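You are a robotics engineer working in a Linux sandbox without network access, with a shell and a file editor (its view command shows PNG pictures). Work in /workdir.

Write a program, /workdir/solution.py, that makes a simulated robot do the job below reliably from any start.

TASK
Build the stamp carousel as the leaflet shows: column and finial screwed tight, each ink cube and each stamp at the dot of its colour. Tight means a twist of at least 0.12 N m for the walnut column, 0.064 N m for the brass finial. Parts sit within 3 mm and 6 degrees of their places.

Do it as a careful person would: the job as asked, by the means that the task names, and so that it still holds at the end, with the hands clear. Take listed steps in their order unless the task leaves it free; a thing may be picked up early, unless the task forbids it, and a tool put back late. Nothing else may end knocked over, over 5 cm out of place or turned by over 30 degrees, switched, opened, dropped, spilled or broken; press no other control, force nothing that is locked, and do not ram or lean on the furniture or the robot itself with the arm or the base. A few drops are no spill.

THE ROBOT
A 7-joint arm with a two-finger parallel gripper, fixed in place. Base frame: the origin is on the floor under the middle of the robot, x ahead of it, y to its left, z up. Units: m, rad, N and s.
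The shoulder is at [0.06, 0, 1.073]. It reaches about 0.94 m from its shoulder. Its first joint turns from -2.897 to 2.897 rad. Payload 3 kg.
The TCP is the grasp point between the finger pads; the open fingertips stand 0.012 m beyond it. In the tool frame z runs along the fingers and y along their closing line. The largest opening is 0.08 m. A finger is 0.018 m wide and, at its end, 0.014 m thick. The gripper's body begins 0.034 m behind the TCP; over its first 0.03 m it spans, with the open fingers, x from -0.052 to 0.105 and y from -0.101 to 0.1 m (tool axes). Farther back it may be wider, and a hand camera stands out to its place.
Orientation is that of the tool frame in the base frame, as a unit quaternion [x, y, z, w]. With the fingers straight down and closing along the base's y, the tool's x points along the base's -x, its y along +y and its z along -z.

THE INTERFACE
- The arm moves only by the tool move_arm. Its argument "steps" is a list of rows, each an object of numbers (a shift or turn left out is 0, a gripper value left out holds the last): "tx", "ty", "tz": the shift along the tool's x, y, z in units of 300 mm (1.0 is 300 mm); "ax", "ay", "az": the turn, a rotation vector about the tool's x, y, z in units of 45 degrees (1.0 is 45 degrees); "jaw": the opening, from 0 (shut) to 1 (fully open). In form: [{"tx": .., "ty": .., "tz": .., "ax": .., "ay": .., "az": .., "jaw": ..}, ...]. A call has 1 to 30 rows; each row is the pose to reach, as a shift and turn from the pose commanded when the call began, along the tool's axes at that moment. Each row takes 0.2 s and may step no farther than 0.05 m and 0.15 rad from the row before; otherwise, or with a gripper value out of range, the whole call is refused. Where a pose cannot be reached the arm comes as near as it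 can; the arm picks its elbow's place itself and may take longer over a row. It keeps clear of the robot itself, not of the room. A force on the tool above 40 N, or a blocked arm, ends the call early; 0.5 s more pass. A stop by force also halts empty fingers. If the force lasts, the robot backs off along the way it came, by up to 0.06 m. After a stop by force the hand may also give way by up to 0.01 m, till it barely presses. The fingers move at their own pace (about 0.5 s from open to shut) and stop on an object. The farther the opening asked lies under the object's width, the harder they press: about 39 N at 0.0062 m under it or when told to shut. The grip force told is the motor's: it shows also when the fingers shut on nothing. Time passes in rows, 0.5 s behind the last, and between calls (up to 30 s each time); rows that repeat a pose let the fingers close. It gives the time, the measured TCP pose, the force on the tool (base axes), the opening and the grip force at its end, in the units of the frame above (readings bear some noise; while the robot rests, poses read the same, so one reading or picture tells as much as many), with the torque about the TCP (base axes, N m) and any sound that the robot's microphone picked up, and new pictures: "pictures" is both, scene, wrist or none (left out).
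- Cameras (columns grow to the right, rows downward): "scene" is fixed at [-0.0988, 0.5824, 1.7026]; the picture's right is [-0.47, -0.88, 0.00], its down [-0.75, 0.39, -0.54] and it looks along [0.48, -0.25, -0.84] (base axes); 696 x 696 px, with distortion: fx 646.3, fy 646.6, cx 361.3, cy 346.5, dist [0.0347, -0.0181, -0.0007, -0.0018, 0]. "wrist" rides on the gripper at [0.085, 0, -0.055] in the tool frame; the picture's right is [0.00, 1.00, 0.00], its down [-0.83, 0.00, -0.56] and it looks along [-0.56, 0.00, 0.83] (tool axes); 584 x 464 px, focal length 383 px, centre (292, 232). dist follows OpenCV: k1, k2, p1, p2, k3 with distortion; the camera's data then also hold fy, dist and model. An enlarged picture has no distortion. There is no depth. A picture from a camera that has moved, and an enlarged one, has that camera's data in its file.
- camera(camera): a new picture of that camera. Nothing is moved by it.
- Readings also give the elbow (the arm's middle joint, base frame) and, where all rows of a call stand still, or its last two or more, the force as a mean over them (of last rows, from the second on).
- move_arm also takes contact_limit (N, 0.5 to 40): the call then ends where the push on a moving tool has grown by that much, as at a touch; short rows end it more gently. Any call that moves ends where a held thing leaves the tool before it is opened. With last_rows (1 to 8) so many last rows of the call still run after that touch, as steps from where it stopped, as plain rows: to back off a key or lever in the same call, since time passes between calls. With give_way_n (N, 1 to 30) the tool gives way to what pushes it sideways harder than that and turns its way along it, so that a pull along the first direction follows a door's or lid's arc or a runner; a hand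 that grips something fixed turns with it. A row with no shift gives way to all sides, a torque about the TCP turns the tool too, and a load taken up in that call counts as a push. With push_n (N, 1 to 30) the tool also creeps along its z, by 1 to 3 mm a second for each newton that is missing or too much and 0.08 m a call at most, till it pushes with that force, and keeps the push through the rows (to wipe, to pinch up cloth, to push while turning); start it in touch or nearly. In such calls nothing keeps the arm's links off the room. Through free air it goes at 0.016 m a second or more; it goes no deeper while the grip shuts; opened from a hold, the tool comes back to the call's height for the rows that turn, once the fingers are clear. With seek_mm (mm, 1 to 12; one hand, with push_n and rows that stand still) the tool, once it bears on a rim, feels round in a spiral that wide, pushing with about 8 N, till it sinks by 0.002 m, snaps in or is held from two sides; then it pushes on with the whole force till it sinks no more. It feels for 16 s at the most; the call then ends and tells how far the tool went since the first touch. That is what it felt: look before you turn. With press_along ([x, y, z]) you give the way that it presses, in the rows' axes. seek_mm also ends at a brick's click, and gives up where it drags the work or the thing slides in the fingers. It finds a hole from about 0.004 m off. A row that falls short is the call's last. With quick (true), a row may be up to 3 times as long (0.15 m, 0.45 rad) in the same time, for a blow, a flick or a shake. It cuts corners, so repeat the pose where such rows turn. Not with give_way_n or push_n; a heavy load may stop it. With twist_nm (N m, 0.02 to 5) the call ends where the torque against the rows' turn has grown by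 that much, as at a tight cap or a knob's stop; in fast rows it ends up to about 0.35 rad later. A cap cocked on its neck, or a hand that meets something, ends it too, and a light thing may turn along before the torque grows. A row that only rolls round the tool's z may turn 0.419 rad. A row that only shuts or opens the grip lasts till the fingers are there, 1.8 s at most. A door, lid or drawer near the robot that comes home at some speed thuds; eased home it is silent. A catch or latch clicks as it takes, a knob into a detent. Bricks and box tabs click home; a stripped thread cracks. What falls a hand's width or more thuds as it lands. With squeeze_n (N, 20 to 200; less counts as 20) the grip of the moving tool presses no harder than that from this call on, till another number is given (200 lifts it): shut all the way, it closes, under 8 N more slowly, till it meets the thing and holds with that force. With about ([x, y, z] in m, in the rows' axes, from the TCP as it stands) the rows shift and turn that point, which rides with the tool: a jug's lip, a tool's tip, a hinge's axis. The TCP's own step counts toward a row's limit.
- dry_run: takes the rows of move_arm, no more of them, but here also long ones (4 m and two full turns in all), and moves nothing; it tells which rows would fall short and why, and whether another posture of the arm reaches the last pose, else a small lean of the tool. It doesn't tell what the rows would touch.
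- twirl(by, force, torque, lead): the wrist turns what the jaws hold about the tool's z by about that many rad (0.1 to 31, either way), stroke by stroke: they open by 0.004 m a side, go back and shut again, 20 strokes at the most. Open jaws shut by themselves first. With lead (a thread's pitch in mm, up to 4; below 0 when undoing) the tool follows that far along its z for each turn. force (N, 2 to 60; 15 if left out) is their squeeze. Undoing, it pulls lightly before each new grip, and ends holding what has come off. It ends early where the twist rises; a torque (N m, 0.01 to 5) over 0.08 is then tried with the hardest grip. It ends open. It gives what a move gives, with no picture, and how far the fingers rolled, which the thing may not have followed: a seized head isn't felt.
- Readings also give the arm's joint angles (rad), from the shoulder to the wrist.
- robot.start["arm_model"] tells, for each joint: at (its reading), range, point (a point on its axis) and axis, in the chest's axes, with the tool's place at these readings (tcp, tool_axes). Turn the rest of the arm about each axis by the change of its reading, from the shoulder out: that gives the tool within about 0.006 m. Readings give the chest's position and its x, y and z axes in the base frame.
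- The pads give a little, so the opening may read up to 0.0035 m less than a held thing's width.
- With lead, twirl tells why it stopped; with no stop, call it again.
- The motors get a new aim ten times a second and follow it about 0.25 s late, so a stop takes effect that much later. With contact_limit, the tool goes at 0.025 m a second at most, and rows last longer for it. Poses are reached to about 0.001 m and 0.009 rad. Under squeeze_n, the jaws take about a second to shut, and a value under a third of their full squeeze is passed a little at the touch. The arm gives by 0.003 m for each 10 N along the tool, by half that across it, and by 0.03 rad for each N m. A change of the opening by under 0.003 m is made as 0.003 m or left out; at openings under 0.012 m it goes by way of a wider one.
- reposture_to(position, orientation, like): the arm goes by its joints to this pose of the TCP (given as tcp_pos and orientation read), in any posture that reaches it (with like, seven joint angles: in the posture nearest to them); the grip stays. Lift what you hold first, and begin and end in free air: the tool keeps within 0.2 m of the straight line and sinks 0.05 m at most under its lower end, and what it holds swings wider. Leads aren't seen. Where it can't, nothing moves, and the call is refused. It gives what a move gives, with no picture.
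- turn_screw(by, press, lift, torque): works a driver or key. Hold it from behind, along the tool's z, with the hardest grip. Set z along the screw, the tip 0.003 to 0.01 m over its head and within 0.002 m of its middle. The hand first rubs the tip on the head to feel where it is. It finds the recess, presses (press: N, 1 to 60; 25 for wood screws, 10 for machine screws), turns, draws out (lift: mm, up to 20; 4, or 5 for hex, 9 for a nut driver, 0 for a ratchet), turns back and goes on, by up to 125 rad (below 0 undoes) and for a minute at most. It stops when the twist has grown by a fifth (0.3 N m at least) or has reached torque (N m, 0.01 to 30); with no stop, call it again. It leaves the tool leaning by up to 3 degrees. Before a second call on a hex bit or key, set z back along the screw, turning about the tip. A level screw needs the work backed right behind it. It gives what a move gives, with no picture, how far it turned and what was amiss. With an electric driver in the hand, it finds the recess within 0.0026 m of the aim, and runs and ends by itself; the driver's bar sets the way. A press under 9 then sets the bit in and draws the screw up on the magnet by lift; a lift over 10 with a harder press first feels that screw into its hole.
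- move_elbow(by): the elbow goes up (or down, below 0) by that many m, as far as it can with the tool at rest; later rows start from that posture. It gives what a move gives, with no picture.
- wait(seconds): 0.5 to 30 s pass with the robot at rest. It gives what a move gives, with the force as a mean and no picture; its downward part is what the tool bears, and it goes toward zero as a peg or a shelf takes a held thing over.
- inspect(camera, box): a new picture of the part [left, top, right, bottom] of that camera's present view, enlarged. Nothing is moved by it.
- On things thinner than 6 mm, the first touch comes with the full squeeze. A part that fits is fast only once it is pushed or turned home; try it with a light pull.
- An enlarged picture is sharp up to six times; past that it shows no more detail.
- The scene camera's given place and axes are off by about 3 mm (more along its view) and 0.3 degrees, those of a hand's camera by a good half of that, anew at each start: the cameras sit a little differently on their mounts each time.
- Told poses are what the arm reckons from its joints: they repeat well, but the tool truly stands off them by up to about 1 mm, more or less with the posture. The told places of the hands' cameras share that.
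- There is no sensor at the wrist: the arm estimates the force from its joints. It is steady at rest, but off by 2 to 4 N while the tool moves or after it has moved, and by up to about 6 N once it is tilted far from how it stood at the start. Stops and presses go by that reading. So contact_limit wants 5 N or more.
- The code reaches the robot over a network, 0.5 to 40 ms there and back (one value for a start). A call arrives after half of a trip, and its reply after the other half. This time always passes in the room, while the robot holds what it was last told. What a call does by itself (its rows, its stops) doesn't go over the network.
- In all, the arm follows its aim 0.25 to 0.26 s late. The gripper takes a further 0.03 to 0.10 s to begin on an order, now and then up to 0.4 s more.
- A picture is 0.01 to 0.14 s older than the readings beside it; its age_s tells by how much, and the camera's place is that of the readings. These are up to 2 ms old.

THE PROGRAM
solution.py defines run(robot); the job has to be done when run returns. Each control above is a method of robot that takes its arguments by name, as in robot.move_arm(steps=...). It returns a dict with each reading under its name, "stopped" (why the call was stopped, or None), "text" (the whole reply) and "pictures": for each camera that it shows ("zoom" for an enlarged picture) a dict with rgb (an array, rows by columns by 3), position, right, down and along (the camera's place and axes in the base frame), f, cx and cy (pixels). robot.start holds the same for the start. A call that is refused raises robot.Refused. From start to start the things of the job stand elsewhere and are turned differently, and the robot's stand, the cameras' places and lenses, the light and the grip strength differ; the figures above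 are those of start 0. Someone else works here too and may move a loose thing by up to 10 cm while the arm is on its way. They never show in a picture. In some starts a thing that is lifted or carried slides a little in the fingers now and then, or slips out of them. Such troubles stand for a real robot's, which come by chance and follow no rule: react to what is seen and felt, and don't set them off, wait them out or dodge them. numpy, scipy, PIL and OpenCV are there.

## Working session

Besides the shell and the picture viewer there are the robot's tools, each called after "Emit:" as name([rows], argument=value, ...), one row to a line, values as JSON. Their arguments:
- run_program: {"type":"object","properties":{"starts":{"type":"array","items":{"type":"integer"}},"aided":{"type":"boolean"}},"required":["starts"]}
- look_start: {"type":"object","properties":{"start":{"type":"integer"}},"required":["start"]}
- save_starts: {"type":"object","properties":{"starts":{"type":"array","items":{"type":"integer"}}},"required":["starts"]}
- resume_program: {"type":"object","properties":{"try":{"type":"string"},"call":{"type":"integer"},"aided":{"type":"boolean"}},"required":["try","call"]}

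Start 0 reads:
clock: 0.0
tcp_pos: [0.4434, -0.0697, 1.0574]
orientation: [-0.001, 1.0, 0.0, 0.0]
contact_force: [0.0, 0.0, 0.0]
torque: [0.0, 0.0, 0.0]
opening: 0.08
gripper_force: 0.0
joint angles: [-0.161, -0.471, -0.019, 2.585, -0.01, 1.028, -0.173]
elbow: [-0.009, 0.0099, 1.392]
chest position: [0.0002, -0.0, 1.0728]
chest axes: [[1.0, 0.0, 0.0], [0.0, 1.0, 0.0], [0.0, 0.0, 1.0]]
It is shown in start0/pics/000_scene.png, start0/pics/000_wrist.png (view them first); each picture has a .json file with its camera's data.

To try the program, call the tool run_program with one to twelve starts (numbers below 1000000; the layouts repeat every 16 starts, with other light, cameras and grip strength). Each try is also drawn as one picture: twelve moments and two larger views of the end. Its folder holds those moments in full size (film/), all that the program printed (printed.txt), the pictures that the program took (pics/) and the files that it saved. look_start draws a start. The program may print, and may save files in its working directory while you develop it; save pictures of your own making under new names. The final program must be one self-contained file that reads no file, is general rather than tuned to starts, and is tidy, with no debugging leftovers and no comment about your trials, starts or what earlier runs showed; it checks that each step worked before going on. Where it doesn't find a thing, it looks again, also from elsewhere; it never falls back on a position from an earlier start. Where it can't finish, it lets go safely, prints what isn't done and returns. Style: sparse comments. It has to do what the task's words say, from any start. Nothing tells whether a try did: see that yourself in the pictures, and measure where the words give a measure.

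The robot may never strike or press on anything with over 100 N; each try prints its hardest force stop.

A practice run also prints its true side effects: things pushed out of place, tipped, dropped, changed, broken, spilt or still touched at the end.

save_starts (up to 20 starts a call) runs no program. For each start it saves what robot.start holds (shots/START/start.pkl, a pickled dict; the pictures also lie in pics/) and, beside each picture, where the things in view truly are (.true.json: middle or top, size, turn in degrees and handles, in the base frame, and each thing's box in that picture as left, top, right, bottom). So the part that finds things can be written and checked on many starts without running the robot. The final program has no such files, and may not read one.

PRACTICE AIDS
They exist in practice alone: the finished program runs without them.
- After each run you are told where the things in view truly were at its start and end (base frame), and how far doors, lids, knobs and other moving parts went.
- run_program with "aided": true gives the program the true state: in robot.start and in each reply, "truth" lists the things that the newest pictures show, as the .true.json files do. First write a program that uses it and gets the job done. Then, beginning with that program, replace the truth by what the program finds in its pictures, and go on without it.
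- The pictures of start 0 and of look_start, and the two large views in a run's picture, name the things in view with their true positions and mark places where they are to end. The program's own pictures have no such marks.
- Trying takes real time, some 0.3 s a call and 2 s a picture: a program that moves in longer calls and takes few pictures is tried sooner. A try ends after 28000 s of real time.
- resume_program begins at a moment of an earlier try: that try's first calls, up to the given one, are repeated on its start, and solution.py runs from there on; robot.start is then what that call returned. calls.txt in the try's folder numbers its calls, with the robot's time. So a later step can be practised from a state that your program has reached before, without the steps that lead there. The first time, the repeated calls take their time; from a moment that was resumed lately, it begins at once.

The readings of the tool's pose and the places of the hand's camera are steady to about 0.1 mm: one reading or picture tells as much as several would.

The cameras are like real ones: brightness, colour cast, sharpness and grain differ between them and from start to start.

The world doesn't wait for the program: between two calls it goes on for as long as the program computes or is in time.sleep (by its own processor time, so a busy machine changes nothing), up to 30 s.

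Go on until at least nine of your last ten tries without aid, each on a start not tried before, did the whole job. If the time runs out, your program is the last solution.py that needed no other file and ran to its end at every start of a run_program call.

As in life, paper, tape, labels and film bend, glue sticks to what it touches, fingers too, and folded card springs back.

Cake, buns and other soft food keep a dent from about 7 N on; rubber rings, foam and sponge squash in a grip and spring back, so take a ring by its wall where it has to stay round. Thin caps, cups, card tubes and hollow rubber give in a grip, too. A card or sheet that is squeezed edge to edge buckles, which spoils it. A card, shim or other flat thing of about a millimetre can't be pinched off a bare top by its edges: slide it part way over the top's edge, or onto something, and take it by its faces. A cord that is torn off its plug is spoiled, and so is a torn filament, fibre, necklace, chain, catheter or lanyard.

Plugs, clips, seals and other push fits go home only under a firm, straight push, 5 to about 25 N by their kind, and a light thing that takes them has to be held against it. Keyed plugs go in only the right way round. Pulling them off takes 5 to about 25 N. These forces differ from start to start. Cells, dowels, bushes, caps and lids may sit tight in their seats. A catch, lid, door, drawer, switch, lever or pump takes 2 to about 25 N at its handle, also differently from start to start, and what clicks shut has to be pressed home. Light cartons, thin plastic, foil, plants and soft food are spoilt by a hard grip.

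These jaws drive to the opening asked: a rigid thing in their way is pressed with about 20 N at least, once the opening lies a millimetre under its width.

```bash
cd /workdir; ls -laR . | head -50; cat start0/pics/*.json; nproc; free -g; python3 -c "import cv2, scipy, numpy; print(cv2.__version__, scipy.__version__, numpy.__version__)"; pip list 2>/dev/null
```

```text
.:
total 16
drwxr-xr-x  4 agent agent 4096 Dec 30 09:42 .
drwxr-xr-x 22 root  root  4096 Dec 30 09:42 ..
drwxr-xr-x  2 agent agent 4096 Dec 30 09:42 pics
drwxr-xr-x  3 agent agent 4096 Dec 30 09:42 start0

./pics:
total 8
drwxr-xr-x 2 agent agent 4096 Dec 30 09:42 .
drwxr-xr-x 4 agent agent 4096 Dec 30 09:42 ..

./start0:
total 12
drwxr-xr-x 3 agent agent 4096 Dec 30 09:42 .
drwxr-xr-x 4 agent agent 4096 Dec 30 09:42 ..
drwxr-xr-x 2 agent agent 4096 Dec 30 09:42 pics

./start0/pics:
total 1056
drwxr-xr-x 2 agent agent   4096 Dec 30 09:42 .
drwxr-xr-x 3 agent agent   4096 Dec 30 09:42 ..
-rw-r--r-- 1 agent agent    277 Jan  1  1970 000_scene.json
-rw-r--r-- 1 agent agent 642106 Jan  1  1970 000_scene.png
-rw-r--r-- 1 agent agent    193 Jan  1  1970 000_wrist.json
-rw-r--r-- 1 agent agent 418705 Jan  1  1970 000_wrist.png
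{"position": [-0.0988, 0.5824, 1.7026], "right": [-0.4666, -0.8845, 0.0], "down": [-0.7456, 0.3933, -0.5379], "along": [0.4758, -0.251, -0.843], "f": 646.3, "cx": 361.3, "cy": 346.5, "fy": 646.6, "dist": [0.0347, -0.0181, -0.0007, -0.0018, 0], "model": "radial", "age_s": 0.09}{"position": [0.3587, -0.07, 1.1128], "right": [-0.0017, 1.0, 0.0001], "down": [0.8274, 0.0013, 0.5616], "along": [0.5616, 0.001, -0.8274], "f": 383.3, "cx": 292.0, "cy": 232.0, "age_s": 0.046}2
               total        used        free      shared  buff/cache   available
Mem:               3           0           3           0           0           3
Swap:              0           0           0
4.12.0 1.16.1 2.3.5
```

View /workdir/start0/pics/000_scene.png

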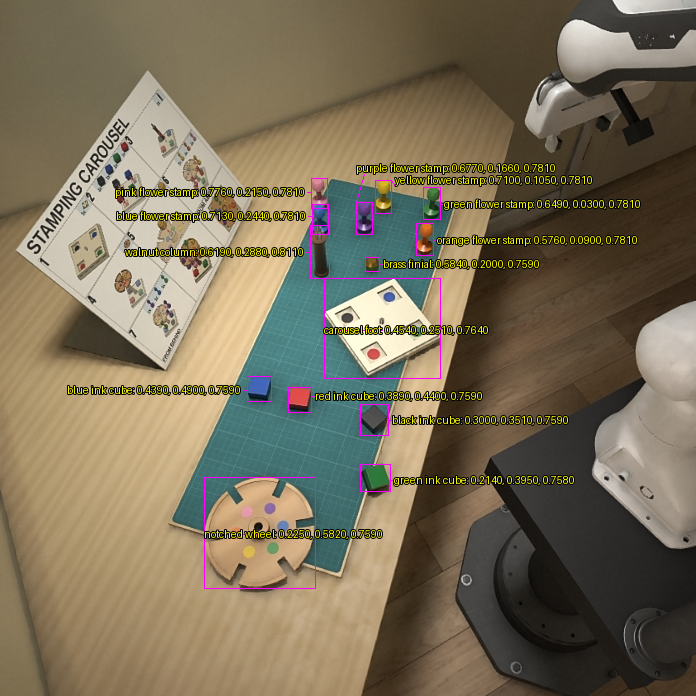

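View /workdir/start0/pics/000_wrist.png

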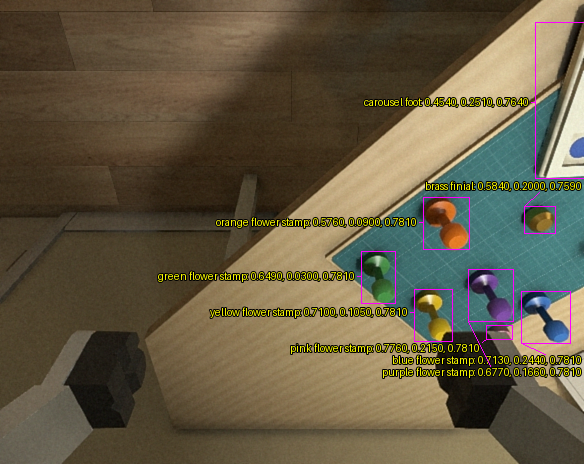

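Emit:
save_starts(starts=[0,1,2,3,4,5,6,7,8,9,10,11,12,13,14,15])

```text
shots/0: start.pkl, pics/000_scene.true.json, pics/000_wrist.true.json
shots/1: start.pkl, pics/000_scene.true.json, pics/000_wrist.true.json
shots/2: start.pkl, pics/000_scene.true.json, pics/000_wrist.true.json
shots/3: start.pkl, pics/000_scene.true.json, pics/000_wrist.true.json
shots/4: start.pkl, pics/000_scene.true.json, pics/000_wrist.true.json
shots/5: start.pkl, pics/000_scene.true.json, pics/000_wrist.true.json
shots/6: start.pkl, pics/000_scene.true.json, pics/000_wrist.true.json
shots/7: start.pkl, pics/000_scene.true.json, pics/000_wrist.true.json
shots/8: start.pkl, pics/000_scene.true.json, pics/000_wrist.true.json
shots/9: start.pkl, pics/000_scene.true.json, pics/000_wrist.true.json
shots/10: start.pkl, pics/000_scene.true.json, pics/000_wrist.true.json
shots/11: start.pkl, pics/000_scene.true.json, pics/000_wrist.true.json
shots/12: start.pkl, pics/000_scene.true.json, pics/000_wrist.true.json
shots/13: start.pkl, pics/000_scene.true.json, pics/000_wrist.true.json
shots/14: start.pkl, pics/000_scene.true.json, pics/000_wrist.true.json
shots/15: start.pkl, pics/000_scene.true.json, pics/000_wrist.true.json
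```

```bash
cd /workdir; cat > solution.py <<'E'
import pickle
def run(robot):
    print({k:v for k,v in robot.start.items() if k!='pictures'})
    print([m for m in dir(robot) if not m.startswith('__')])
    r=robot.inspect(camera='scene', box=[10,60,290,380])
    print(r['text'])
    r=robot.inspect(camera='scene', box=[20,190,160,330])
    r=robot.inspect(camera='scene', box=[80,80,220,220])
    r=robot.inspect(camera='scene', box=[130,160,270,300])
    r=robot.inspect(camera='scene', box=[80,230,220,370])
    r=robot.inspect(camera='scene', box=[300,160,450,310])
    r=robot.inspect(camera='scene', box=[310,260,450,400])
    r=robot.inspect(camera='scene', box=[190,460,330,600])
    print({k:v for k,v in r.items() if k!='pictures'})
    print({k:(v if k!='rgb' else v.shape) for k,v in r['pictures']['zoom'].items()})
E
```

```text
(no output)
```

Emit:
run_program(starts=[0], aided=true)

```text
start 0: the program ran to its end; ended at 0 s after 8 calls; force stops 0; side effects: none; picture: runs/002_start0/film.png
truly, at the start (base frame, m): carousel foot middle [0.454, 0.251, 0.764], turned -87.0 degrees; red ink cube middle [0.389, 0.44, 0.759], turned -37.0 degrees; green ink cube middle [0.214, 0.395, 0.758], turned -93.0 degrees; blue ink cube middle [0.439, 0.49, 0.759], turned -37.0 degrees; black ink cube middle [0.3, 0.351, 0.759], turned -76.0 degrees; notched wheel middle [0.225, 0.582, 0.759], turned 100.0 degrees; pink flower stamp middle [0.776, 0.215, 0.781], turned 172.0 degrees; orange flower stamp middle [0.576, 0.09, 0.781], turned 68.0 degrees; yellow flower stamp middle [0.71, 0.105, 0.781], turned -45.0 degrees; green flower stamp middle [0.649, 0.03, 0.781], turned 90.0 degrees; blue flower stamp middle [0.713, 0.244, 0.781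], turned 27.0 degrees; purple flower stamp middle [0.677, 0.166, 0.781], turned 57.0 degrees; walnut column middle [0.619, 0.288, 0.811], turned -45.0 degrees; brass finial middle [0.584, 0.2, 0.759], turned -98.0 degrees
truly, at the end (base frame, m): carousel foot middle [0.454, 0.251, 0.764], turned -87.0 degrees; red ink cube middle [0.389, 0.44, 0.759], turned -37.0 degrees; green ink cube middle [0.214, 0.395, 0.758], turned -93.0 degrees; blue ink cube middle [0.439, 0.49, 0.759], turned -37.0 degrees; black ink cube middle [0.3, 0.351, 0.759], turned -76.0 degrees; notched wheel middle [0.225, 0.582, 0.759], turned 100.0 degrees; pink flower stamp middle [0.776, 0.215, 0.781], turned 172.0 degrees; orange flower stamp middle [0.576, 0.09, 0.781], turned 68.0 degrees; yellow flower stamp middle [0.71, 0.105, 0.781], turned -45.0 degrees; green flower stamp middle [0.649, 0.03, 0.781], turned 90.0 degrees; blue flower stamp middle [0.713, 0.244, 0.781], turned 27.0 degrees; purple flower stamp middle [0.677, 0.166, 0.781], turned 57.0 degrees; walnut column middle [0.619, 0.288, 0.811], turned -45.0 degrees; brass finial middle [0.584, 0.2, 0.759], turned -98.0 degrees

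2.19 times; it has an f, cx and cy of its own
{'stopped': None, 'text': '4.99 times; it has an f, cx and cy of its own', '4.99 times; it has an f, cx and cy of its own': '', 'truth': [{'name': 'carousel foot', 'centre': [0.454, 0.251, 0.764], 'size': [0.15, 0.15, 0.03], 'yaw': -87.0, 'tilt': 0, 'foot_top_z': [0.749, 0.779]}, {'name': 'red ink cube', 'centre': [0.389, 0.44, 0.759], 'size': [0.032, 0.032, 0.021], 'yaw': -37.0, 'tilt': 0, 'foot_top_z': [0.749, 0.77]}, {'name': 'green ink cube', 'centre': [0.214, 0.395, 0.758], 'size': [0.032, 0.032, 0.021], 'yaw': -93.0, 'tilt': 24, 'foot_top_z': [0.739, 0.777]}, {'name': 'blue ink cube', 'centre': [0.439, 0.49, 0.759], 'size': [0.032, 0.032, 0.021], 'yaw': -37.0, 'tilt': 0, 'foot_top_z': [0.749, 0.77]}, {'name': 'black ink cube', 'centre': [0.3, 0.351, 0.759], 'size': [0.032, 0.032, 0.021], 'yaw': -76.0, 'tilt': 0, 'foot_top_z': [0.749, 0.77]}, {'name': 'notched wheel', 'centre': [0.225, 0.582, 0.759], 'size': [0.16, 0.16, 0.02], 'yaw': 100.0, 'tilt': 0, 'foot_top_z': [0.749, 0.769]}, {'name': 'pink flower stamp', 'centre': [0.776, 0.215, 0.781], 'size': [0.032, 0.032, 0.064], 'yaw': 172.0, 'tilt': 0, 'foot_top_z': [0.749, 0.813]}, {'name': 'orange flower stamp', 'centre': [0.576, 0.09, 0.781], 'size': [0.032, 0.032, 0.064], 'yaw': 68.0, 'tilt': 0, 'foot_top_z': [0.749, 0.813]}, {'name': 'yellow flower stamp', 'centre': [0.71, 0.105, 0.781], 'size': [0.032, 0.032, 0.064], 'yaw': -45.0, 'tilt': 0, 'foot_top_z': [0.749, 0.813]}, {'name': 'green flower stamp', 'centre': [0.649, 0.03, 0.781], 'size': [0.032, 0.032, 0.064], 'yaw': 90.0, 'tilt': 0, 'foot_top_z': [0.749, 0.813]}, {'name': 'blue flower stamp', 'centre': [0.713, 0.244, 0.781], 'size': [0.032, 0.032, 0.064], 'yaw': 27.0, 'tilt': 0, 'foot_top_z': [0.749, 0.813]}, {'name':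 'purple flower stamp', 'centre': [0.677, 0.166, 0.781], 'size': [0.032, 0.032, 0.064], 'yaw': 57.0, 'tilt': 0, 'foot_top_z': [0.749, 0.813]}, {'name': 'walnut column', 'centre': [0.619, 0.288, 0.811], 'size': [0.028, 0.028, 0.125], 'yaw': -45.0, 'tilt': 0, 'foot_top_z': [0.749, 0.874]}, {'name': 'brass finial', 'centre': [0.584, 0.2, 0.759], 'size': [0.026, 0.026, 0.021], 'yaw': -98.0, 'tilt': 0, 'foot_top_z': [0.749, 0.77]}]}
{'position': array([-0.0988,  0.5824,  1.7026]), 'right': array([-0.4666, -0.8845,  0.    ]), 'down': array([-0.7456,  0.3933, -0.5379]), 'along': array([ 0.4758, -0.251 , -0.843 ]), 'f': 3224.1, 'cx': 850.3, 'cy': -563.2, 'age_s': 0.096, 'rgb': (696, 696, 3)}
```

```bash
cd /workdir; ls -R runs | head -60; cat runs/002_start0/printed.txt | head -c 3000; cat runs/002_start0/calls.txt; cat shots/0/pics/000_scene.true.json | head -c 1500
```

```text
runs:
002_start0

runs/002_start0:
calls.txt
film
film.png
pics
printed.txt
solution.py

runs/002_start0/film:
00_0s.png
01_0s.png
02_0s.png
03_0s.png
04_0s.png
05_0s.png
06_0s.png
07_0s.png
08_0s.png
09_0s.png
10_0s.png
11_0s.png

runs/002_start0/pics:
000_scene.json
000_scene.png
000_wrist.json
000_wrist.png
001_zoom.json
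001_zoom.png
002_zoom.json
002_zoom.png
003_zoom.json
003_zoom.png
004_zoom.json
004_zoom.png
005_zoom.json
005_zoom.png
006_zoom.json
006_zoom.png
007_zoom.json
007_zoom.png
008_zoom.json
008_zoom.png
{'stopped': None, 'text': 'clock: 0.0\ntcp_pos: [0.4434, -0.0697, 1.0574]\norientation: [-0.001, 1.0, 0.0, 0.0]\ncontact_force: [0.0, 0.0, 0.0]\ntorque: [0.0, 0.0, 0.0]\nopening: 0.08\ngripper_force: 0.0\njoint angles: [-0.161, -0.471, -0.019, 2.585, -0.01, 1.028, -0.173]\nelbow: [-0.009, 0.0099, 1.392]\nchest position: [0.0002, -0.0, 1.0728]\nchest axes: [[1.0, 0.0, 0.0], [0.0, 1.0, 0.0], [0.0, 0.0, 1.0]]', 'clock': 0.0, 'tcp_pos': [0.4434, -0.0697, 1.0574], 'orientation': [-0.001, 1.0, 0.0, 0.0], 'contact_force': [0.0, 0.0, 0.0], 'torque': [0.0, 0.0, 0.0], 'opening': 0.08, 'gripper_force': 0.0, 'joint angles': [-0.161, -0.471, -0.019, 2.585, -0.01, 1.028, -0.173], 'elbow': [-0.009, 0.0099, 1.392], 'chest position': [0.0002, -0.0, 1.0728], 'chest axes': [[1.0, 0.0, 0.0], [0.0, 1.0, 0.0], [0.0, 0.0, 1.0]], 'truth': [{'name': 'carousel foot', 'centre': [0.454, 0.251, 0.764], 'size': [0.15, 0.15, 0.03], 'yaw': -87.0, 'tilt': 0, 'foot_top_z': [0.749, 0.779]}, {'name': 'red ink cube', 'centre': [0.389, 0.44, 0.759], 'size': [0.032, 0.032, 0.021], 'yaw': -37.0, 'tilt': 0, 'foot_top_z': [0.749, 0.77]}, {'name': 'green ink cube', 'centre': [0.214, 0.395, 0.758], 'size': [0.032, 0.032, 0.021], 'yaw': -93.0, 'tilt': 24, 'foot_top_z': [0.739, 0.777]}, {'name': 'blue ink cube', 'centre': [0.439, 0.49, 0.759], 'size': [0.032, 0.032, 0.021], 'yaw': -37.0, 'tilt': 0, 'foot_top_z': [0.749, 0.77]}, {'name': 'black ink cube', 'centre': [0.3, 0.351, 0.759], 'size': [0.032, 0.032, 0.021], 'yaw': -76.0, 'tilt': 0, 'foot_top_z': [0.749, 0.77]}, {'name': 'notched wheel', 'centre': [0.225, 0.582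, 0.759], 'size': [0.16, 0.16, 0.02], 'yaw': 100.0, 'tilt': 0, 'foot_top_z': [0.749, 0.769]}, {'name': 'pink flower stamp', 'centre': [0.776, 0.215, 0.781], 'size': [0.032, 0.032, 0.064], 'yaw': 172.0, 'tilt': 0, 'foot_top_z': [0.749, 0.813]}, {'name': 'orange flower stamp', 'centre': [0.576, 0.09, 0.781], 'size': [0.032, 0.032, 0.064], 'yaw': 68.0, 'tilt': 0, 'foot_top_z': [0.749, 0.813]}, {'name': 'yellow flower stamp', 'centre': [0.71, 0.105, 0.781], 'size': [0.032, 0.032, 0.064], 'yaw': -45.0, 'tilt': 0, 'foot_top_z': [0.749, 0.813]}, {'name': 'green flower stamp', 'centre': [0.649, 0.03, 0.781], 'size': [0.032, 0.032, 0.064], 'yaw': 90.0, 'tilt': 0, 'foot_top_z': [0.749, 0.813]}, {'name': 'blue flower stamp', 'centre': [0.713, 0.244, 0.781], 'size': [0.032, 0.032, 0.064], 'yaw': 27.0, 'tilt': 0, 'foot_top_z': [0.749, 0.813]}, {'name': 'purple flower stamp', 'centre': [0.677, 0.166, 0.781], 'size': [0.032, 0.032, 0.064], 'yaw': 57.0, 'tilt': 0, 'foot_top_z': [0.749, 0.813]}, {'name': 'walnut column', 'centre': [0.619, 0.288, 0.811], 'size': [0.028, 0.028, 0.125], 'yaw': -45.0, 'tilt': 0, 'foot_top_z': [0.749, 0.874]}, {'name': 'brass finial', 'centre': [0.584, 0.2, 0.759], 'size': [0.026, 0.026, 0.021], 'yaw': -98.0, 'tilt': 0, 'foot_top_z': [0.749, 0.77]}], 'arm_model': {'at': [-0.1604, -0.47124, -0.0185, 2.58483, -0.01047, 1.02748, -0.17349], 'range': [[-2.86234, 2.86234],1 0.0 s inspect
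2 0.0 s inspect
3 0.1 s inspect
4 0.1 s inspect
5 0.1 s inspect
6 0.1 s inspect
7 0.1 s inspect
8 0.1 s inspect
{"time_s": 0.0, "things": [{"name": "carousel foot", "centre": [0.454, 0.251, 0.764], "size": [0.15, 0.15, 0.03], "yaw": -87.0, "tilt": 0, "foot_top_z": [0.749, 0.779], "box": [324, 278, 440, 378]}, {"name": "red ink cube", "centre": [0.389, 0.44, 0.759], "size": [0.032, 0.032, 0.021], "yaw": -37.0, "tilt": 0, "foot_top_z": [0.749, 0.77], "box": [288, 387, 311, 412]}, {"name": "green ink cube", "centre": [0.214, 0.395, 0.758], "size": [0.032, 0.032, 0.021], "yaw": -93.0, "tilt": 24, "foot_top_z": [0.739, 0.777], "box": [360, 464, 390, 491]}, {"name": "blue ink cube", "centre": [0.439, 0.49, 0.759], "size": [0.032, 0.032, 0.021], "yaw": -37.0, "tilt": 0, "foot_top_z": [0.749, 0.77], "box": [247, 376, 271, 401]}, {"name": "black ink cube", "centre": [0.3, 0.351, 0.759], "size": [0.032, 0.032, 0.021], "yaw": -76.0, "tilt": 0, "foot_top_z": [0.749, 0.77], "box": [360, 404, 388, 435]}, {"name": "notched wheel", "centre": [0.225, 0.582, 0.759], "size": [0.16, 0.16, 0.02], "yaw": 100.0, "tilt": 0, "foot_top_z": [0.749, 0.769], "box": [204, 477, 315, 588]}, {"name": "pink flower stamp", "centre": [0.776, 0.215, 0.781], "size": [0.032, 0.032, 0.064], "yaw": 172.0, "tilt": 0, "foot_top_z": [0.749, 0.813], "box": [311, 178, 327, 208]}, {"name": "orange flower stamp", "centre": [0.576, 0.09, 0.781], "size": [0.032, 0.032, 0.064], "yaw": 68.0, "tilt": 0, "foot_top_z": [0.749, 0.813], "box": [416, 223, 433, 255]}, {"name": "yellow flower stamp", "centre": [0.71, 0.105, 0.781], "size": [0.0
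```

View /workdir/runs/002_start0/film.png

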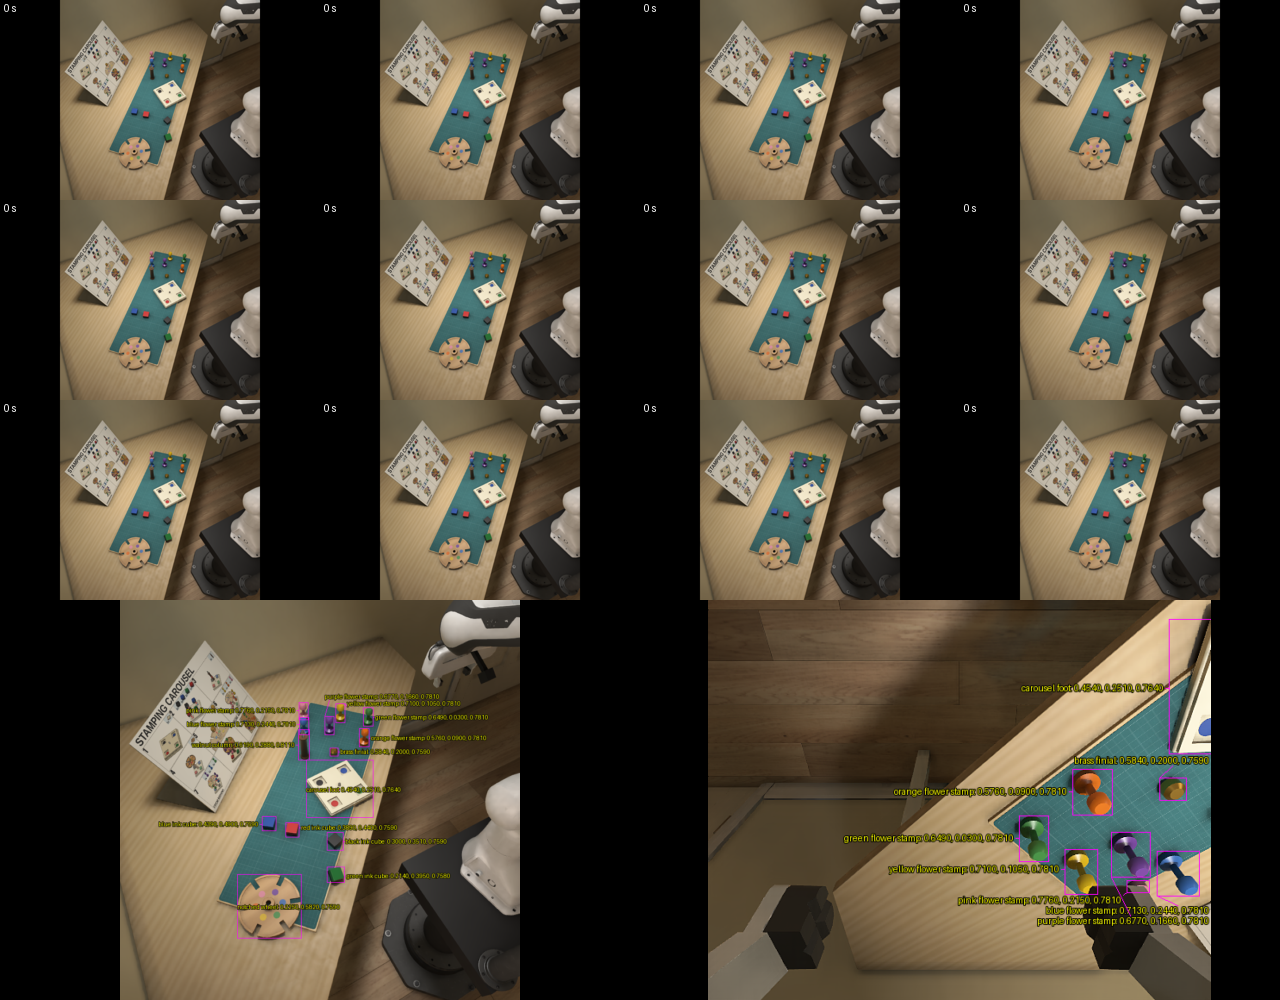

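View /workdir/runs/002_start0/pics/001_zoom.png

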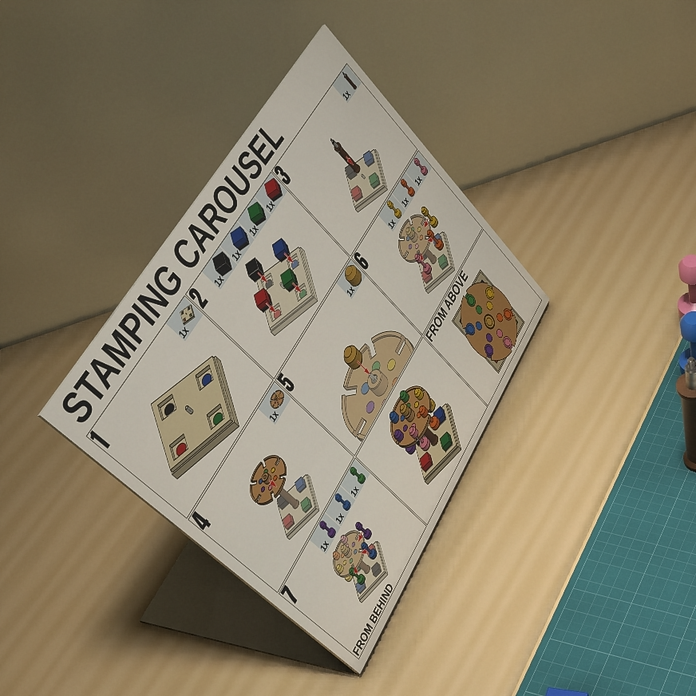

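View /workdir/runs/002_start0/pics/006_zoom.png

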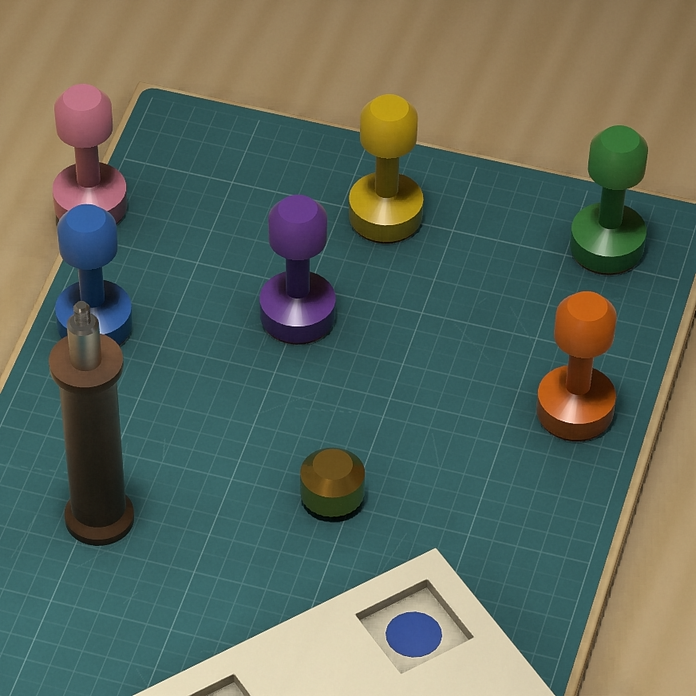

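View /workdir/runs/002_start0/pics/007_zoom.png

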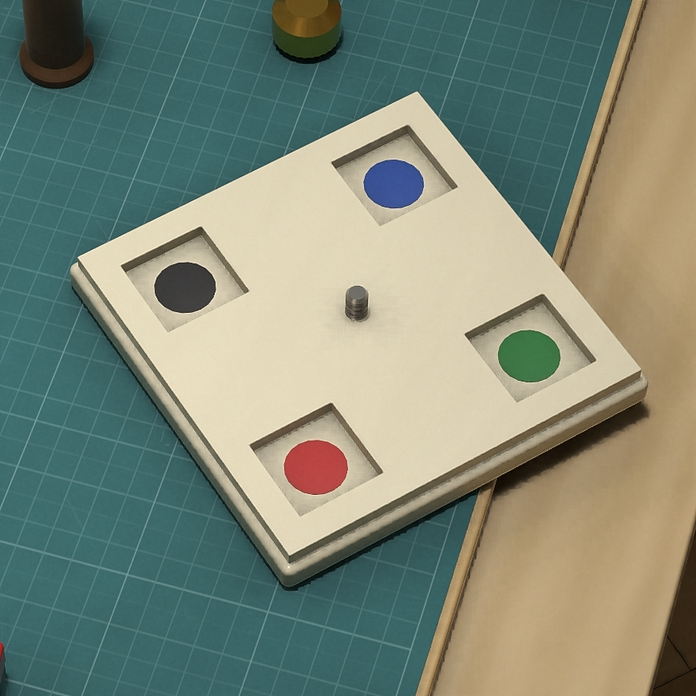

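View /workdir/runs/002_start0/pics/008_zoom.png

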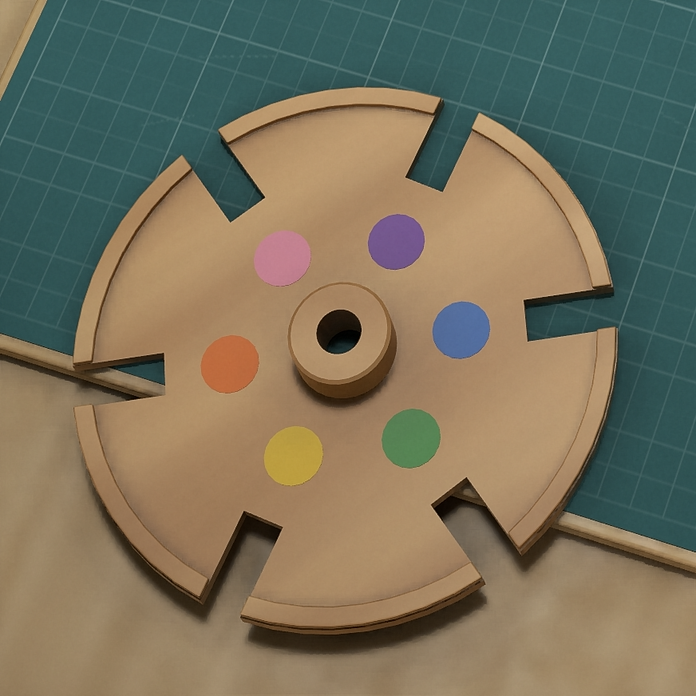

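```bash
cd /workdir; mkdir -p dev; cat > dev/leaf.py <<'E'
import cv2, numpy as np, json
d='runs/002_start0/pics/'
def K(j): return np.array([[j['f'],0,j['cx']],[0,j['f'],j['cy']],[0,0,1]])
j1=json.load(open(d+'001_zoom.json'))
src=np.float32([[39,415],[324,25],[549,301],[360,673]])
W,H=1500,1400
dst=np.float32([[0,0],[W,0],[W,H],[0,H]])
Hm=cv2.getPerspectiveTransform(src,dst)
out=cv2.warpPerspective(cv2.imread(d+'001_zoom.png'),Hm,(W,H),flags=cv2.INTER_CUBIC)
for i in (2,3,4,5):
    j=json.load(open(d+'%03d_zoom.json'%i)); im=cv2.imread(d+'%03d_zoom.png'%i)
    M=Hm@K(j1)@np.linalg.inv(K(j))
    w=cv2.warpPerspective(im,M,(W,H),flags=cv2.INTER_CUBIC); m=cv2.warpPerspective(np.ones(im.shape[:2],np.uint8),M,(W,H),flags=cv2.INTER_NEAREST)
    m=cv2.erode(m,np.ones((7,7)))>0
    out[m]=w[m]
cv2.imwrite('dev/leaf.png',out)
ims=[cv2.resize(cv2.imread(f'shots/{s}/pics/000_scene.png'),(464,464),interpolation=cv2.INTER_AREA) for s in range(16)]
cv2.imwrite('dev/all.png',np.vstack([np.hstack(ims[i*4:i*4+4]) for i in range(4)]))
E
python3 dev/leaf.py; python3 - <<'E'
import pickle,json,numpy as np
for s in range(16):
    st=pickle.load(open(f'/workdir/shots/{s}/start.pkl','rb'))
    t=json.load(open(f'/workdir/shots/{s}/pics/000_scene.true.json'))['things']
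    print(s,st['tcp_pos'],st['orientation'],st['chest position'],np.round(st['pictures']['scene']['position'],2),len(t))
    print('   ',' | '.join(f"{x['name'].replace(' flower stamp','S').replace(' ink cube','C')} {x['centre'][0]:.2f},{x['centre'][1]:.2f},{x['foot_top_z'][0]:.3f}"+(f" T{x['tilt']}" if x['tilt'] else '') for x in t))
    print('   ',set((x['name'].split()[-1],tuple(x['size'])) for x in t))
print(st.keys()); print(st['arm_model'])
E
```

```text
0 [0.4434, -0.0697, 1.0574] [-0.001, 1.0, 0.0, 0.0] [0.0002, -0.0, 1.0728] [-0.1   0.58  1.7 ] 14
    carousel foot 0.45,0.25,0.749 | redC 0.39,0.44,0.749 | greenC 0.21,0.40,0.739 T24 | blueC 0.44,0.49,0.749 | blackC 0.30,0.35,0.749 | notched wheel 0.23,0.58,0.749 | pinkS 0.78,0.21,0.749 | orangeS 0.58,0.09,0.749 | yellowS 0.71,0.10,0.749 | greenS 0.65,0.03,0.749 | blueS 0.71,0.24,0.749 | purpleS 0.68,0.17,0.749 | walnut column 0.62,0.29,0.749 | brass finial 0.58,0.20,0.749
    {('wheel', (0.16, 0.16, 0.02)), ('column', (0.028, 0.028, 0.125)), ('foot', (0.15, 0.15, 0.03)), ('stamp', (0.032, 0.032, 0.064)), ('finial', (0.026, 0.026, 0.021)), ('cube', (0.032, 0.032, 0.021))}
1 [0.4021, 0.3879, 1.0905] [0.0, 1.0, 0.0, 0.0] [-0.0, 0.0001, 1.0731] [ 0.53 -0.49  1.58] 15
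    carousel foot 0.48,0.34,0.749 | redC 0.39,0.44,0.749 | greenC 0.29,0.31,0.739 T21 | blueC 0.44,0.49,0.749 | blackC 0.34,0.39,0.749 | notched wheel 0.27,0.59,0.749 | pinkS 0.77,0.20,0.749 | orangeS 0.51,0.02,0.717 T112 | yellowS 0.73,0.10,0.749 | greenS 0.66,0.02,0.749 | blueS 0.68,0.24,0.749 | purpleS 0.65,0.17,0.749 | walnut column 0.62,0.29,0.749 | brass finial 0.40,0.20,0.740 | teal craft board 0.47,0.34,0.740
    {('wheel', (0.16, 0.16, 0.02)), ('column', (0.028, 0.028, 0.125)), ('foot', (0.15, 0.15, 0.03)), ('stamp', (0.032, 0.032, 0.064)), ('finial', (0.026, 0.026, 0.021)), ('board', (0.76, 0.27, 0.022)), ('cube', (0.032, 0.032, 0.021))}
2 [0.4474, 0.2317, 0.9958] [0.0, 1.0, 0.0, -0.001] [-0.0002, -0.0003, 1.0728] [0.98 0.39 1.69] 15
    carousel foot 0.28,0.55,0.749 | redC 0.14,0.55,0.749 | greenC 0.13,0.41,0.749 | blueC 0.14,0.62,0.749 | blackC 0.14,0.48,0.749 | notched wheel -0.09,0.59,0.749 | pinkS 0.59,0.61,0.749 | orangeS 0.51,0.44,0.749 | yellowS 0.59,0.53,0.749 | greenS 0.64,0.46,0.749 | blueS 0.49,0.64,0.749 | purpleS 0.52,0.56,0.749 | walnut column 0.41,0.61,0.749 | brass finial 0.41,0.42,0.749 | teal craft board 0.28,0.54,0.740
    {('wheel', (0.16, 0.16, 0.02)), ('column', (0.028, 0.028, 0.125)), ('foot', (0.15, 0.15, 0.03)), ('stamp', (0.032, 0.032, 0.064)), ('finial', (0.026, 0.026, 0.021)), ('board', (0.76, 0.27, 0.022)), ('cube', (0.032, 0.032, 0.021))}
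3 [0.422, 0.2391, 1.0837] [0.001, 1.0, 0.0, 0.0] [0.0001, 0.0002, 1.073] [-0.52  0.16  1.57] 14
    carousel foot 0.13,0.62,0.749 | redC -0.00,0.62,0.749 | greenC -0.07,0.46,0.739 T18 | blueC -0.00,0.69,0.749 | blackC -0.00,0.52,0.749 | notched wheel -0.21,0.63,0.749 | pinkS 0.43,0.68,0.749 | orangeS 0.35,0.47,0.749 | yellowS 0.45,0.60,0.749 | greenS 0.58,0.49,0.729 T95 | blueS 0.34,0.71,0.749 | purpleS 0.35,0.61,0.749 | walnut column 0.27,0.68,0.749 | brass finial 0.23,0.51,0.749
    {('wheel', (0.16, 0.16, 0.02)), ('column', (0.028, 0.028, 0.125)), ('foot', (0.15, 0.15, 0.03)), ('stamp', (0.032, 0.032, 0.064)), ('finial', (0.026, 0.026, 0.021)), ('cube', (0.032, 0.032, 0.021))}
4 [0.3837, 0.2969, 1.0023] [0.0, 1.0, 0.0, 0.0] [-0.0001, -0.0001, 1.0728] [1.12 0.08 1.95] 13
    carousel foot 0.24,0.51,0.749 | redC 0.10,0.52,0.749 | blueC 0.10,0.59,0.749 | notched wheel -0.11,0.59,0.749 | pinkS 0.55,0.58,0.749 | orangeS 0.46,0.41,0.749 | yellowS 0.57,0.46,0.749 | greenS 0.54,0.31,0.731 T96 | blueS 0.44,0.60,0.749 | purpleS 0.44,0.50,0.749 | walnut column 0.38,0.57,0.749 | brass finial 0.39,0.39,0.749 | teal craft board 0.24,0.50,0.740
    {('wheel', (0.16, 0.16, 0.02)), ('column', (0.028, 0.028, 0.125)), ('foot', (0.15, 0.15, 0.03)), ('stamp', (0.032, 0.032, 0.064)), ('finial', (0.026, 0.026, 0.021)), ('board', (0.76, 0.27, 0.022)), ('cube', (0.032, 0.032, 0.021))}
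5 [0.1562, 0.4473, 1.0281] [-0.001, 1.0, 0.0, 0.0] [-0.0, 0.0001, 1.073] [1.1  0.16 1.49] 15
    carousel foot 0.31,0.58,0.749 | redC 0.18,0.59,0.749 | greenC 0.13,0.43,0.739 T27 | blueC 0.16,0.70,0.749 | blackC 0.15,0.53,0.749 | notched wheel -0.05,0.55,0.749 | pinkS 0.62,0.65,0.749 | orangeS 0.54,0.46,0.749 | yellowS 0.65,0.58,0.749 | greenS 0.62,0.46,0.749 | blueS 0.55,0.69,0.749 | purpleS 0.56,0.56,0.749 | walnut column 0.45,0.64,0.749 | brass finial 0.48,0.54,0.749 | teal craft board 0.31,0.57,0.740
    {('wheel', (0.16, 0.16, 0.02)), ('column', (0.028, 0.028, 0.125)), ('foot', (0.15, 0.15, 0.03)), ('stamp', (0.032, 0.032, 0.064)), ('finial', (0.026, 0.026, 0.021)), ('board', (0.76, 0.27, 0.022)), ('cube', (0.032, 0.032, 0.021))}
6 [0.2307, 0.4971, 1.0254] [0.0, 1.0, 0.0, 0.0] [-0.0001, -0.0002, 1.0729] [1.04 0.18 1.46] 15
    carousel foot 0.28,0.62,0.749 | redC 0.14,0.62,0.749 | greenC 0.02,0.52,0.749 | blueC 0.14,0.72,0.749 | blackC 0.16,0.48,0.749 | notched wheel -0.02,0.65,0.749 | pinkS 0.58,0.72,0.749 | orangeS 0.49,0.48,0.749 | yellowS 0.59,0.60,0.749 | greenS 0.57,0.49,0.749 | blueS 0.51,0.73,0.749 | purpleS 0.48,0.56,0.749 | walnut column 0.41,0.68,0.749 | brass finial 0.41,0.56,0.749 | teal craft board 0.28,0.61,0.740
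    {('wheel', (0.16, 0.16, 0.02)), ('column', (0.028, 0.028, 0.125)), ('foot', (0.15, 0.15, 0.03)), ('stamp', (0.032, 0.032, 0.064)), ('finial', (0.026, 0.026, 0.021)), ('board', (0.76, 0.27, 0.022)), ('cube', (0.032, 0.032, 0.021))}
7 [0.4115, 0.3792, 1.0189] [0.001, 1.0, 0.0, -0.001] [0.0, 0.0002, 1.0727] [-0.54  0.34  1.56] 14
    carousel foot 0.13,0.62,0.749 | redC -0.03,0.54,0.749 | greenC -0.12,0.46,0.740 T15 | blueC -0.00,0.69,0.749 | blackC -0.00,0.47,0.749 | notched wheel -0.18,0.59,0.749 | pinkS 0.44,0.70,0.749 | orangeS 0.37,0.51,0.749 | yellowS 0.47,0.58,0.749 | greenS 0.47,0.50,0.749 | blueS 0.37,0.71,0.749 | purpleS 0.37,0.59,0.749 | walnut column 0.27,0.68,0.749 | brass finial 0.23,0.48,0.749
    {('wheel', (0.16, 0.16, 0.02)), ('column', (0.028, 0.028, 0.125)), ('foot', (0.15, 0.15, 0.03)), ('stamp', (0.032, 0.032, 0.064)), ('finial', (0.026, 0.026, 0.021)), ('cube', (0.032, 0.032, 0.021))}
8 [0.3935, 0.2834, 1.0338] [0.0, 1.0, 0.0, 0.0] [0.0, 0.0, 1.0729] [1.02 0.12 1.47] 15
    carousel foot 0.24,0.58,0.749 | redC 0.10,0.59,0.749 | greenC 0.04,0.42,0.740 T15 | blueC 0.10,0.66,0.749 | blackC 0.10,0.51,0.749 | notched wheel -0.11,0.61,0.749 | pinkS 0.55,0.65,0.749 | orangeS 0.46,0.49,0.749 | yellowS 0.52,0.59,0.749 | greenS 0.53,0.45,0.749 | blueS 0.49,0.68,0.749 | purpleS 0.45,0.59,0.749 | walnut column 0.38,0.64,0.749 | brass finial 0.40,0.54,0.749 | teal craft board 0.24,0.57,0.740
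    {('wheel', (0.16, 0.16, 0.02)), ('column', (0.028, 0.028, 0.125)), ('foot', (0.15, 0.15, 0.03)), ('stamp', (0.032, 0.032, 0.064)), ('finial', (0.026, 0.026, 0.021)), ('board', (0.76, 0.27, 0.022)), ('cube', (0.032, 0.032, 0.021))}
9 [0.3193, 0.4599, 1.0683] [0.0, 1.0, 0.0, 0.0] [-0.0, -0.0001, 1.0729] [ 0.88 -0.01  1.41] 15
    carousel foot 0.17,0.51,0.749 | redC 0.04,0.52,0.749 | greenC -0.01,0.39,0.749 | blueC 0.02,0.63,0.749 | blackC 0.01,0.46,0.749 | notched wheel -0.16,0.47,0.749 | pinkS 0.48,0.58,0.749 | orangeS 0.37,0.38,0.749 | yellowS 0.50,0.48,0.749 | greenS 0.44,0.38,0.749 | blueS 0.39,0.58,0.749 | purpleS 0.39,0.50,0.749 | walnut column 0.30,0.57,0.749 | brass finial 0.30,0.45,0.749 | teal craft board 0.17,0.50,0.740
    {('wheel', (0.16, 0.16, 0.02)), ('column', (0.028, 0.028, 0.125)), ('foot', (0.15, 0.15, 0.03)), ('stamp', (0.032, 0.032, 0.064)), ('finial', (0.026, 0.026, 0.021)), ('board', (0.76, 0.27, 0.022)), ('cube', (0.032, 0.032, 0.021))}
10 [0.3229, 0.4261, 1.0688] [0.0, 1.0, 0.0, 0.0] [0.0001, -0.0, 1.073] [0.99 0.02 1.53] 15
    carousel foot 0.28,0.55,0.749 | redC 0.14,0.55,0.749 | greenC 0.15,0.38,0.740 T18 | blueC 0.14,0.62,0.749 | blackC 0.13,0.46,0.749 | notched wheel -0.07,0.54,0.749 | pinkS 0.55,0.67,0.749 | orangeS 0.52,0.40,0.749 | yellowS 0.57,0.55,0.749 | greenS 0.64,0.44,0.749 | blueS 0.48,0.65,0.749 | purpleS 0.50,0.54,0.749 | walnut column 0.41,0.61,0.749 | brass finial 0.40,0.45,0.749 | teal craft board 0.28,0.54,0.740
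    {('wheel', (0.16, 0.16, 0.02)), ('column', (0.028, 0.028, 0.125)), ('foot', (0.15, 0.15, 0.03)), ('stamp', (0.032, 0.032, 0.064)), ('finial', (0.026, 0.026, 0.021)), ('board', (0.76, 0.27, 0.022)), ('cube', (0.032, 0.032, 0.021))}
11 [0.2097, 0.4773, 1.0751] [0.0, 1.0, 0.0, 0.0] [-0.0001, -0.0, 1.0731] [ 0.87 -0.01  1.54] 15
    carousel foot 0.31,0.58,0.749 | redC 0.16,0.53,0.749 | greenC 0.08,0.50,0.749 | blueC 0.18,0.66,0.749 | blackC 0.19,0.47,0.749 | notched wheel -0.02,0.61,0.749 | pinkS 0.62,0.66,0.749 | orangeS 0.53,0.49,0.749 | yellowS 0.59,0.56,0.749 | greenS 0.58,0.46,0.749 | blueS 0.54,0.66,0.749 | purpleS 0.51,0.56,0.749 | walnut column 0.45,0.64,0.749 | brass finial 0.41,0.49,0.749 | teal craft board 0.31,0.57,0.740
    {('wheel', (0.16, 0.16, 0.02)), ('column', (0.028, 0.028, 0.125)), ('foot', (0.15, 0.15, 0.03)), ('stamp', (0.032, 0.032, 0.064)), ('finial', (0.026, 0.026, 0.021)), ('board', (0.76, 0.27, 0.022)), ('cube', (0.032, 0.032, 0.021))}
12 [0.3496, 0.3363, 1.0688] [0.0, 1.0, 0.0, 0.0] [0.0001, 0.0001, 1.073] [0.97 0.34 1.6 ] 15
    carousel foot 0.24,0.58,0.749 | redC 0.10,0.59,0.749 | greenC 0.11,0.43,0.739 T19 | blueC 0.10,0.66,0.749 | blackC 0.09,0.52,0.749 | notched wheel -0.11,0.60,0.749 | pinkS 0.52,0.69,0.749 | orangeS 0.46,0.49,0.749 | yellowS 0.53,0.59,0.749 | greenS 0.54,0.52,0.749 | blueS 0.46,0.65,0.749 | purpleS 0.46,0.57,0.749 | walnut column 0.38,0.64,0.749 | brass finial 0.38,0.50,0.749 | teal craft board 0.24,0.57,0.740
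    {('wheel', (0.16, 0.16, 0.02)), ('column', (0.028, 0.028, 0.125)), ('foot', (0.15, 0.15, 0.03)), ('stamp', (0.032, 0.032, 0.064)), ('finial', (0.026, 0.026, 0.021)), ('board', (0.76, 0.27, 0.022)), ('cube', (0.032, 0.032, 0.021))}
13 [0.3758, 0.3067, 1.0054] [0.0, 1.0, 0.0, 0.0] [0.0001, -0.0001, 1.073] [-0.42  0.19  1.61] 15
    carousel foot 0.17,0.58,0.749 | redC 0.04,0.59,0.749 | greenC -0.08,0.47,0.749 | blueC 0.04,0.66,0.749 | blackC 0.05,0.47,0.749 | notched wheel -0.15,0.58,0.749 | pinkS 0.48,0.65,0.749 | orangeS 0.41,0.45,0.749 | yellowS 0.53,0.51,0.749 | greenS 0.61,0.45,0.729 T95 | blueS 0.39,0.65,0.749 | purpleS 0.41,0.59,0.749 | walnut column 0.30,0.64,0.749 | brass finial 0.27,0.45,0.749 | teal craft board 0.17,0.57,0.740
    {('wheel', (0.16, 0.16, 0.02)), ('column', (0.028, 0.028, 0.125)), ('foot', (0.15, 0.15, 0.03)), ('stamp', (0.032, 0.032, 0.064)), ('finial', (0.026, 0.026, 0.021)), ('board', (0.76, 0.27, 0.022)), ('cube', (0.032, 0.032, 0.021))}
14 [0.2496, 0.4026, 1.0554] [0.0, 1.0, 0.0, 0.0] [0.0, 0.0, 1.0729] [0.79 0.07 1.6 ] 15
    carousel foot 0.13,0.47,0.749 | redC -0.00,0.48,0.749 | greenC -0.06,0.33,0.749 | blueC -0.00,0.55,0.749 | blackC 0.02,0.34,0.749 | notched wheel -0.18,0.51,0.749 | pinkS 0.44,0.59,0.749 | orangeS 0.35,0.39,0.749 | yellowS 0.45,0.46,0.749 | greenS 0.42,0.38,0.749 | blueS 0.35,0.55,0.749 | purpleS 0.35,0.47,0.749 | walnut column 0.27,0.54,0.749 | brass finial 0.25,0.29,0.740 T180 | teal craft board 0.13,0.47,0.740
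    {('wheel', (0.16, 0.16, 0.02)), ('column', (0.028, 0.028, 0.125)), ('foot', (0.15, 0.15, 0.03)), ('stamp', (0.032, 0.032, 0.064)), ('finial', (0.026, 0.026, 0.021)), ('board', (0.76, 0.27, 0.022)), ('cube', (0.032, 0.032, 0.021))}
15 [0.3876, -0.3, 1.0949] [0.001, 1.0, 0.0, 0.0] [-0.0001, 0.0001, 1.073] [0.32 0.71 1.48] 15
    carousel foot 0.55,-0.06,0.749 | redC 0.48,0.10,0.749 | greenC 0.44,0.15,0.749 | blueC 0.62,0.07,0.749 | blackC 0.41,0.08,0.749 | notched wheel 0.57,0.26,0.749 | pinkS 0.62,-0.40,0.749 | orangeS 0.46,-0.28,0.749 | yellowS 0.51,-0.35,0.749 | greenS 0.45,-0.37,0.749 | blueS 0.66,-0.30,0.749 | purpleS 0.54,-0.28,0.749 | walnut column 0.61,-0.20,0.749 | brass finial 0.50,-0.23,0.749 | teal craft board 0.54,-0.06,0.740
    {('wheel', (0.16, 0.16, 0.02)), ('column', (0.028, 0.028, 0.125)), ('foot', (0.15, 0.15, 0.03)), ('stamp', (0.032, 0.032, 0.064)), ('finial', (0.026, 0.026, 0.021)), ('board', (0.76, 0.27, 0.022)), ('cube', (0.032, 0.032, 0.021))}
dict_keys(['stopped', 'text', 'clock', 'tcp_pos', 'orientation', 'contact_force', 'torque', 'opening', 'gripper_force', 'joint angles', 'elbow', 'chest position', 'chest axes', 'pictures', 'arm_model'])
{'at': [0.13526, -0.48084, -0.78679, 2.34817, -0.36285, 1.17129, -0.44296], 'range': [[-2.86234, 2.86234], [-1.72788, 1.72788], [-2.86234, 2.86234], [0.10472, 3.03687], [-2.86234, 2.86234], [-0.57596, 3.12414], [-3.64774, 2.07694]], 'point': [[0.06, 0.0, 0.0], [0.06, 0.0, 0.0], [-0.0848, -0.0197, 0.2802], [-0.0258, -0.0706, 0.3071], [0.308, -0.2622, 0.2288], [0.308, -0.2622, 0.2288], [0.3875, -0.3, 0.1218]], 'axis': [[0.0, 0.0, 1.0], [-0.1349, 0.9909, 0.0], [-0.4583, -0.0624, 0.8866], [0.5269, 0.7843, 0.3276], [0.8317, -0.3962, -0.389], [0.4304, 0.9027, 0.0007], [0.0003, 0.0006, -1.0]], 'slides': [False,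 False, False, False, False, False, False], 'tcp': [0.3875, -0.2999, 0.0218], 'tool_axes': [[-1.0, 0.0019, -0.0003], [0.0019, 1.0, 0.0006], [0.0003, 0.0006, -1.0]]}
```

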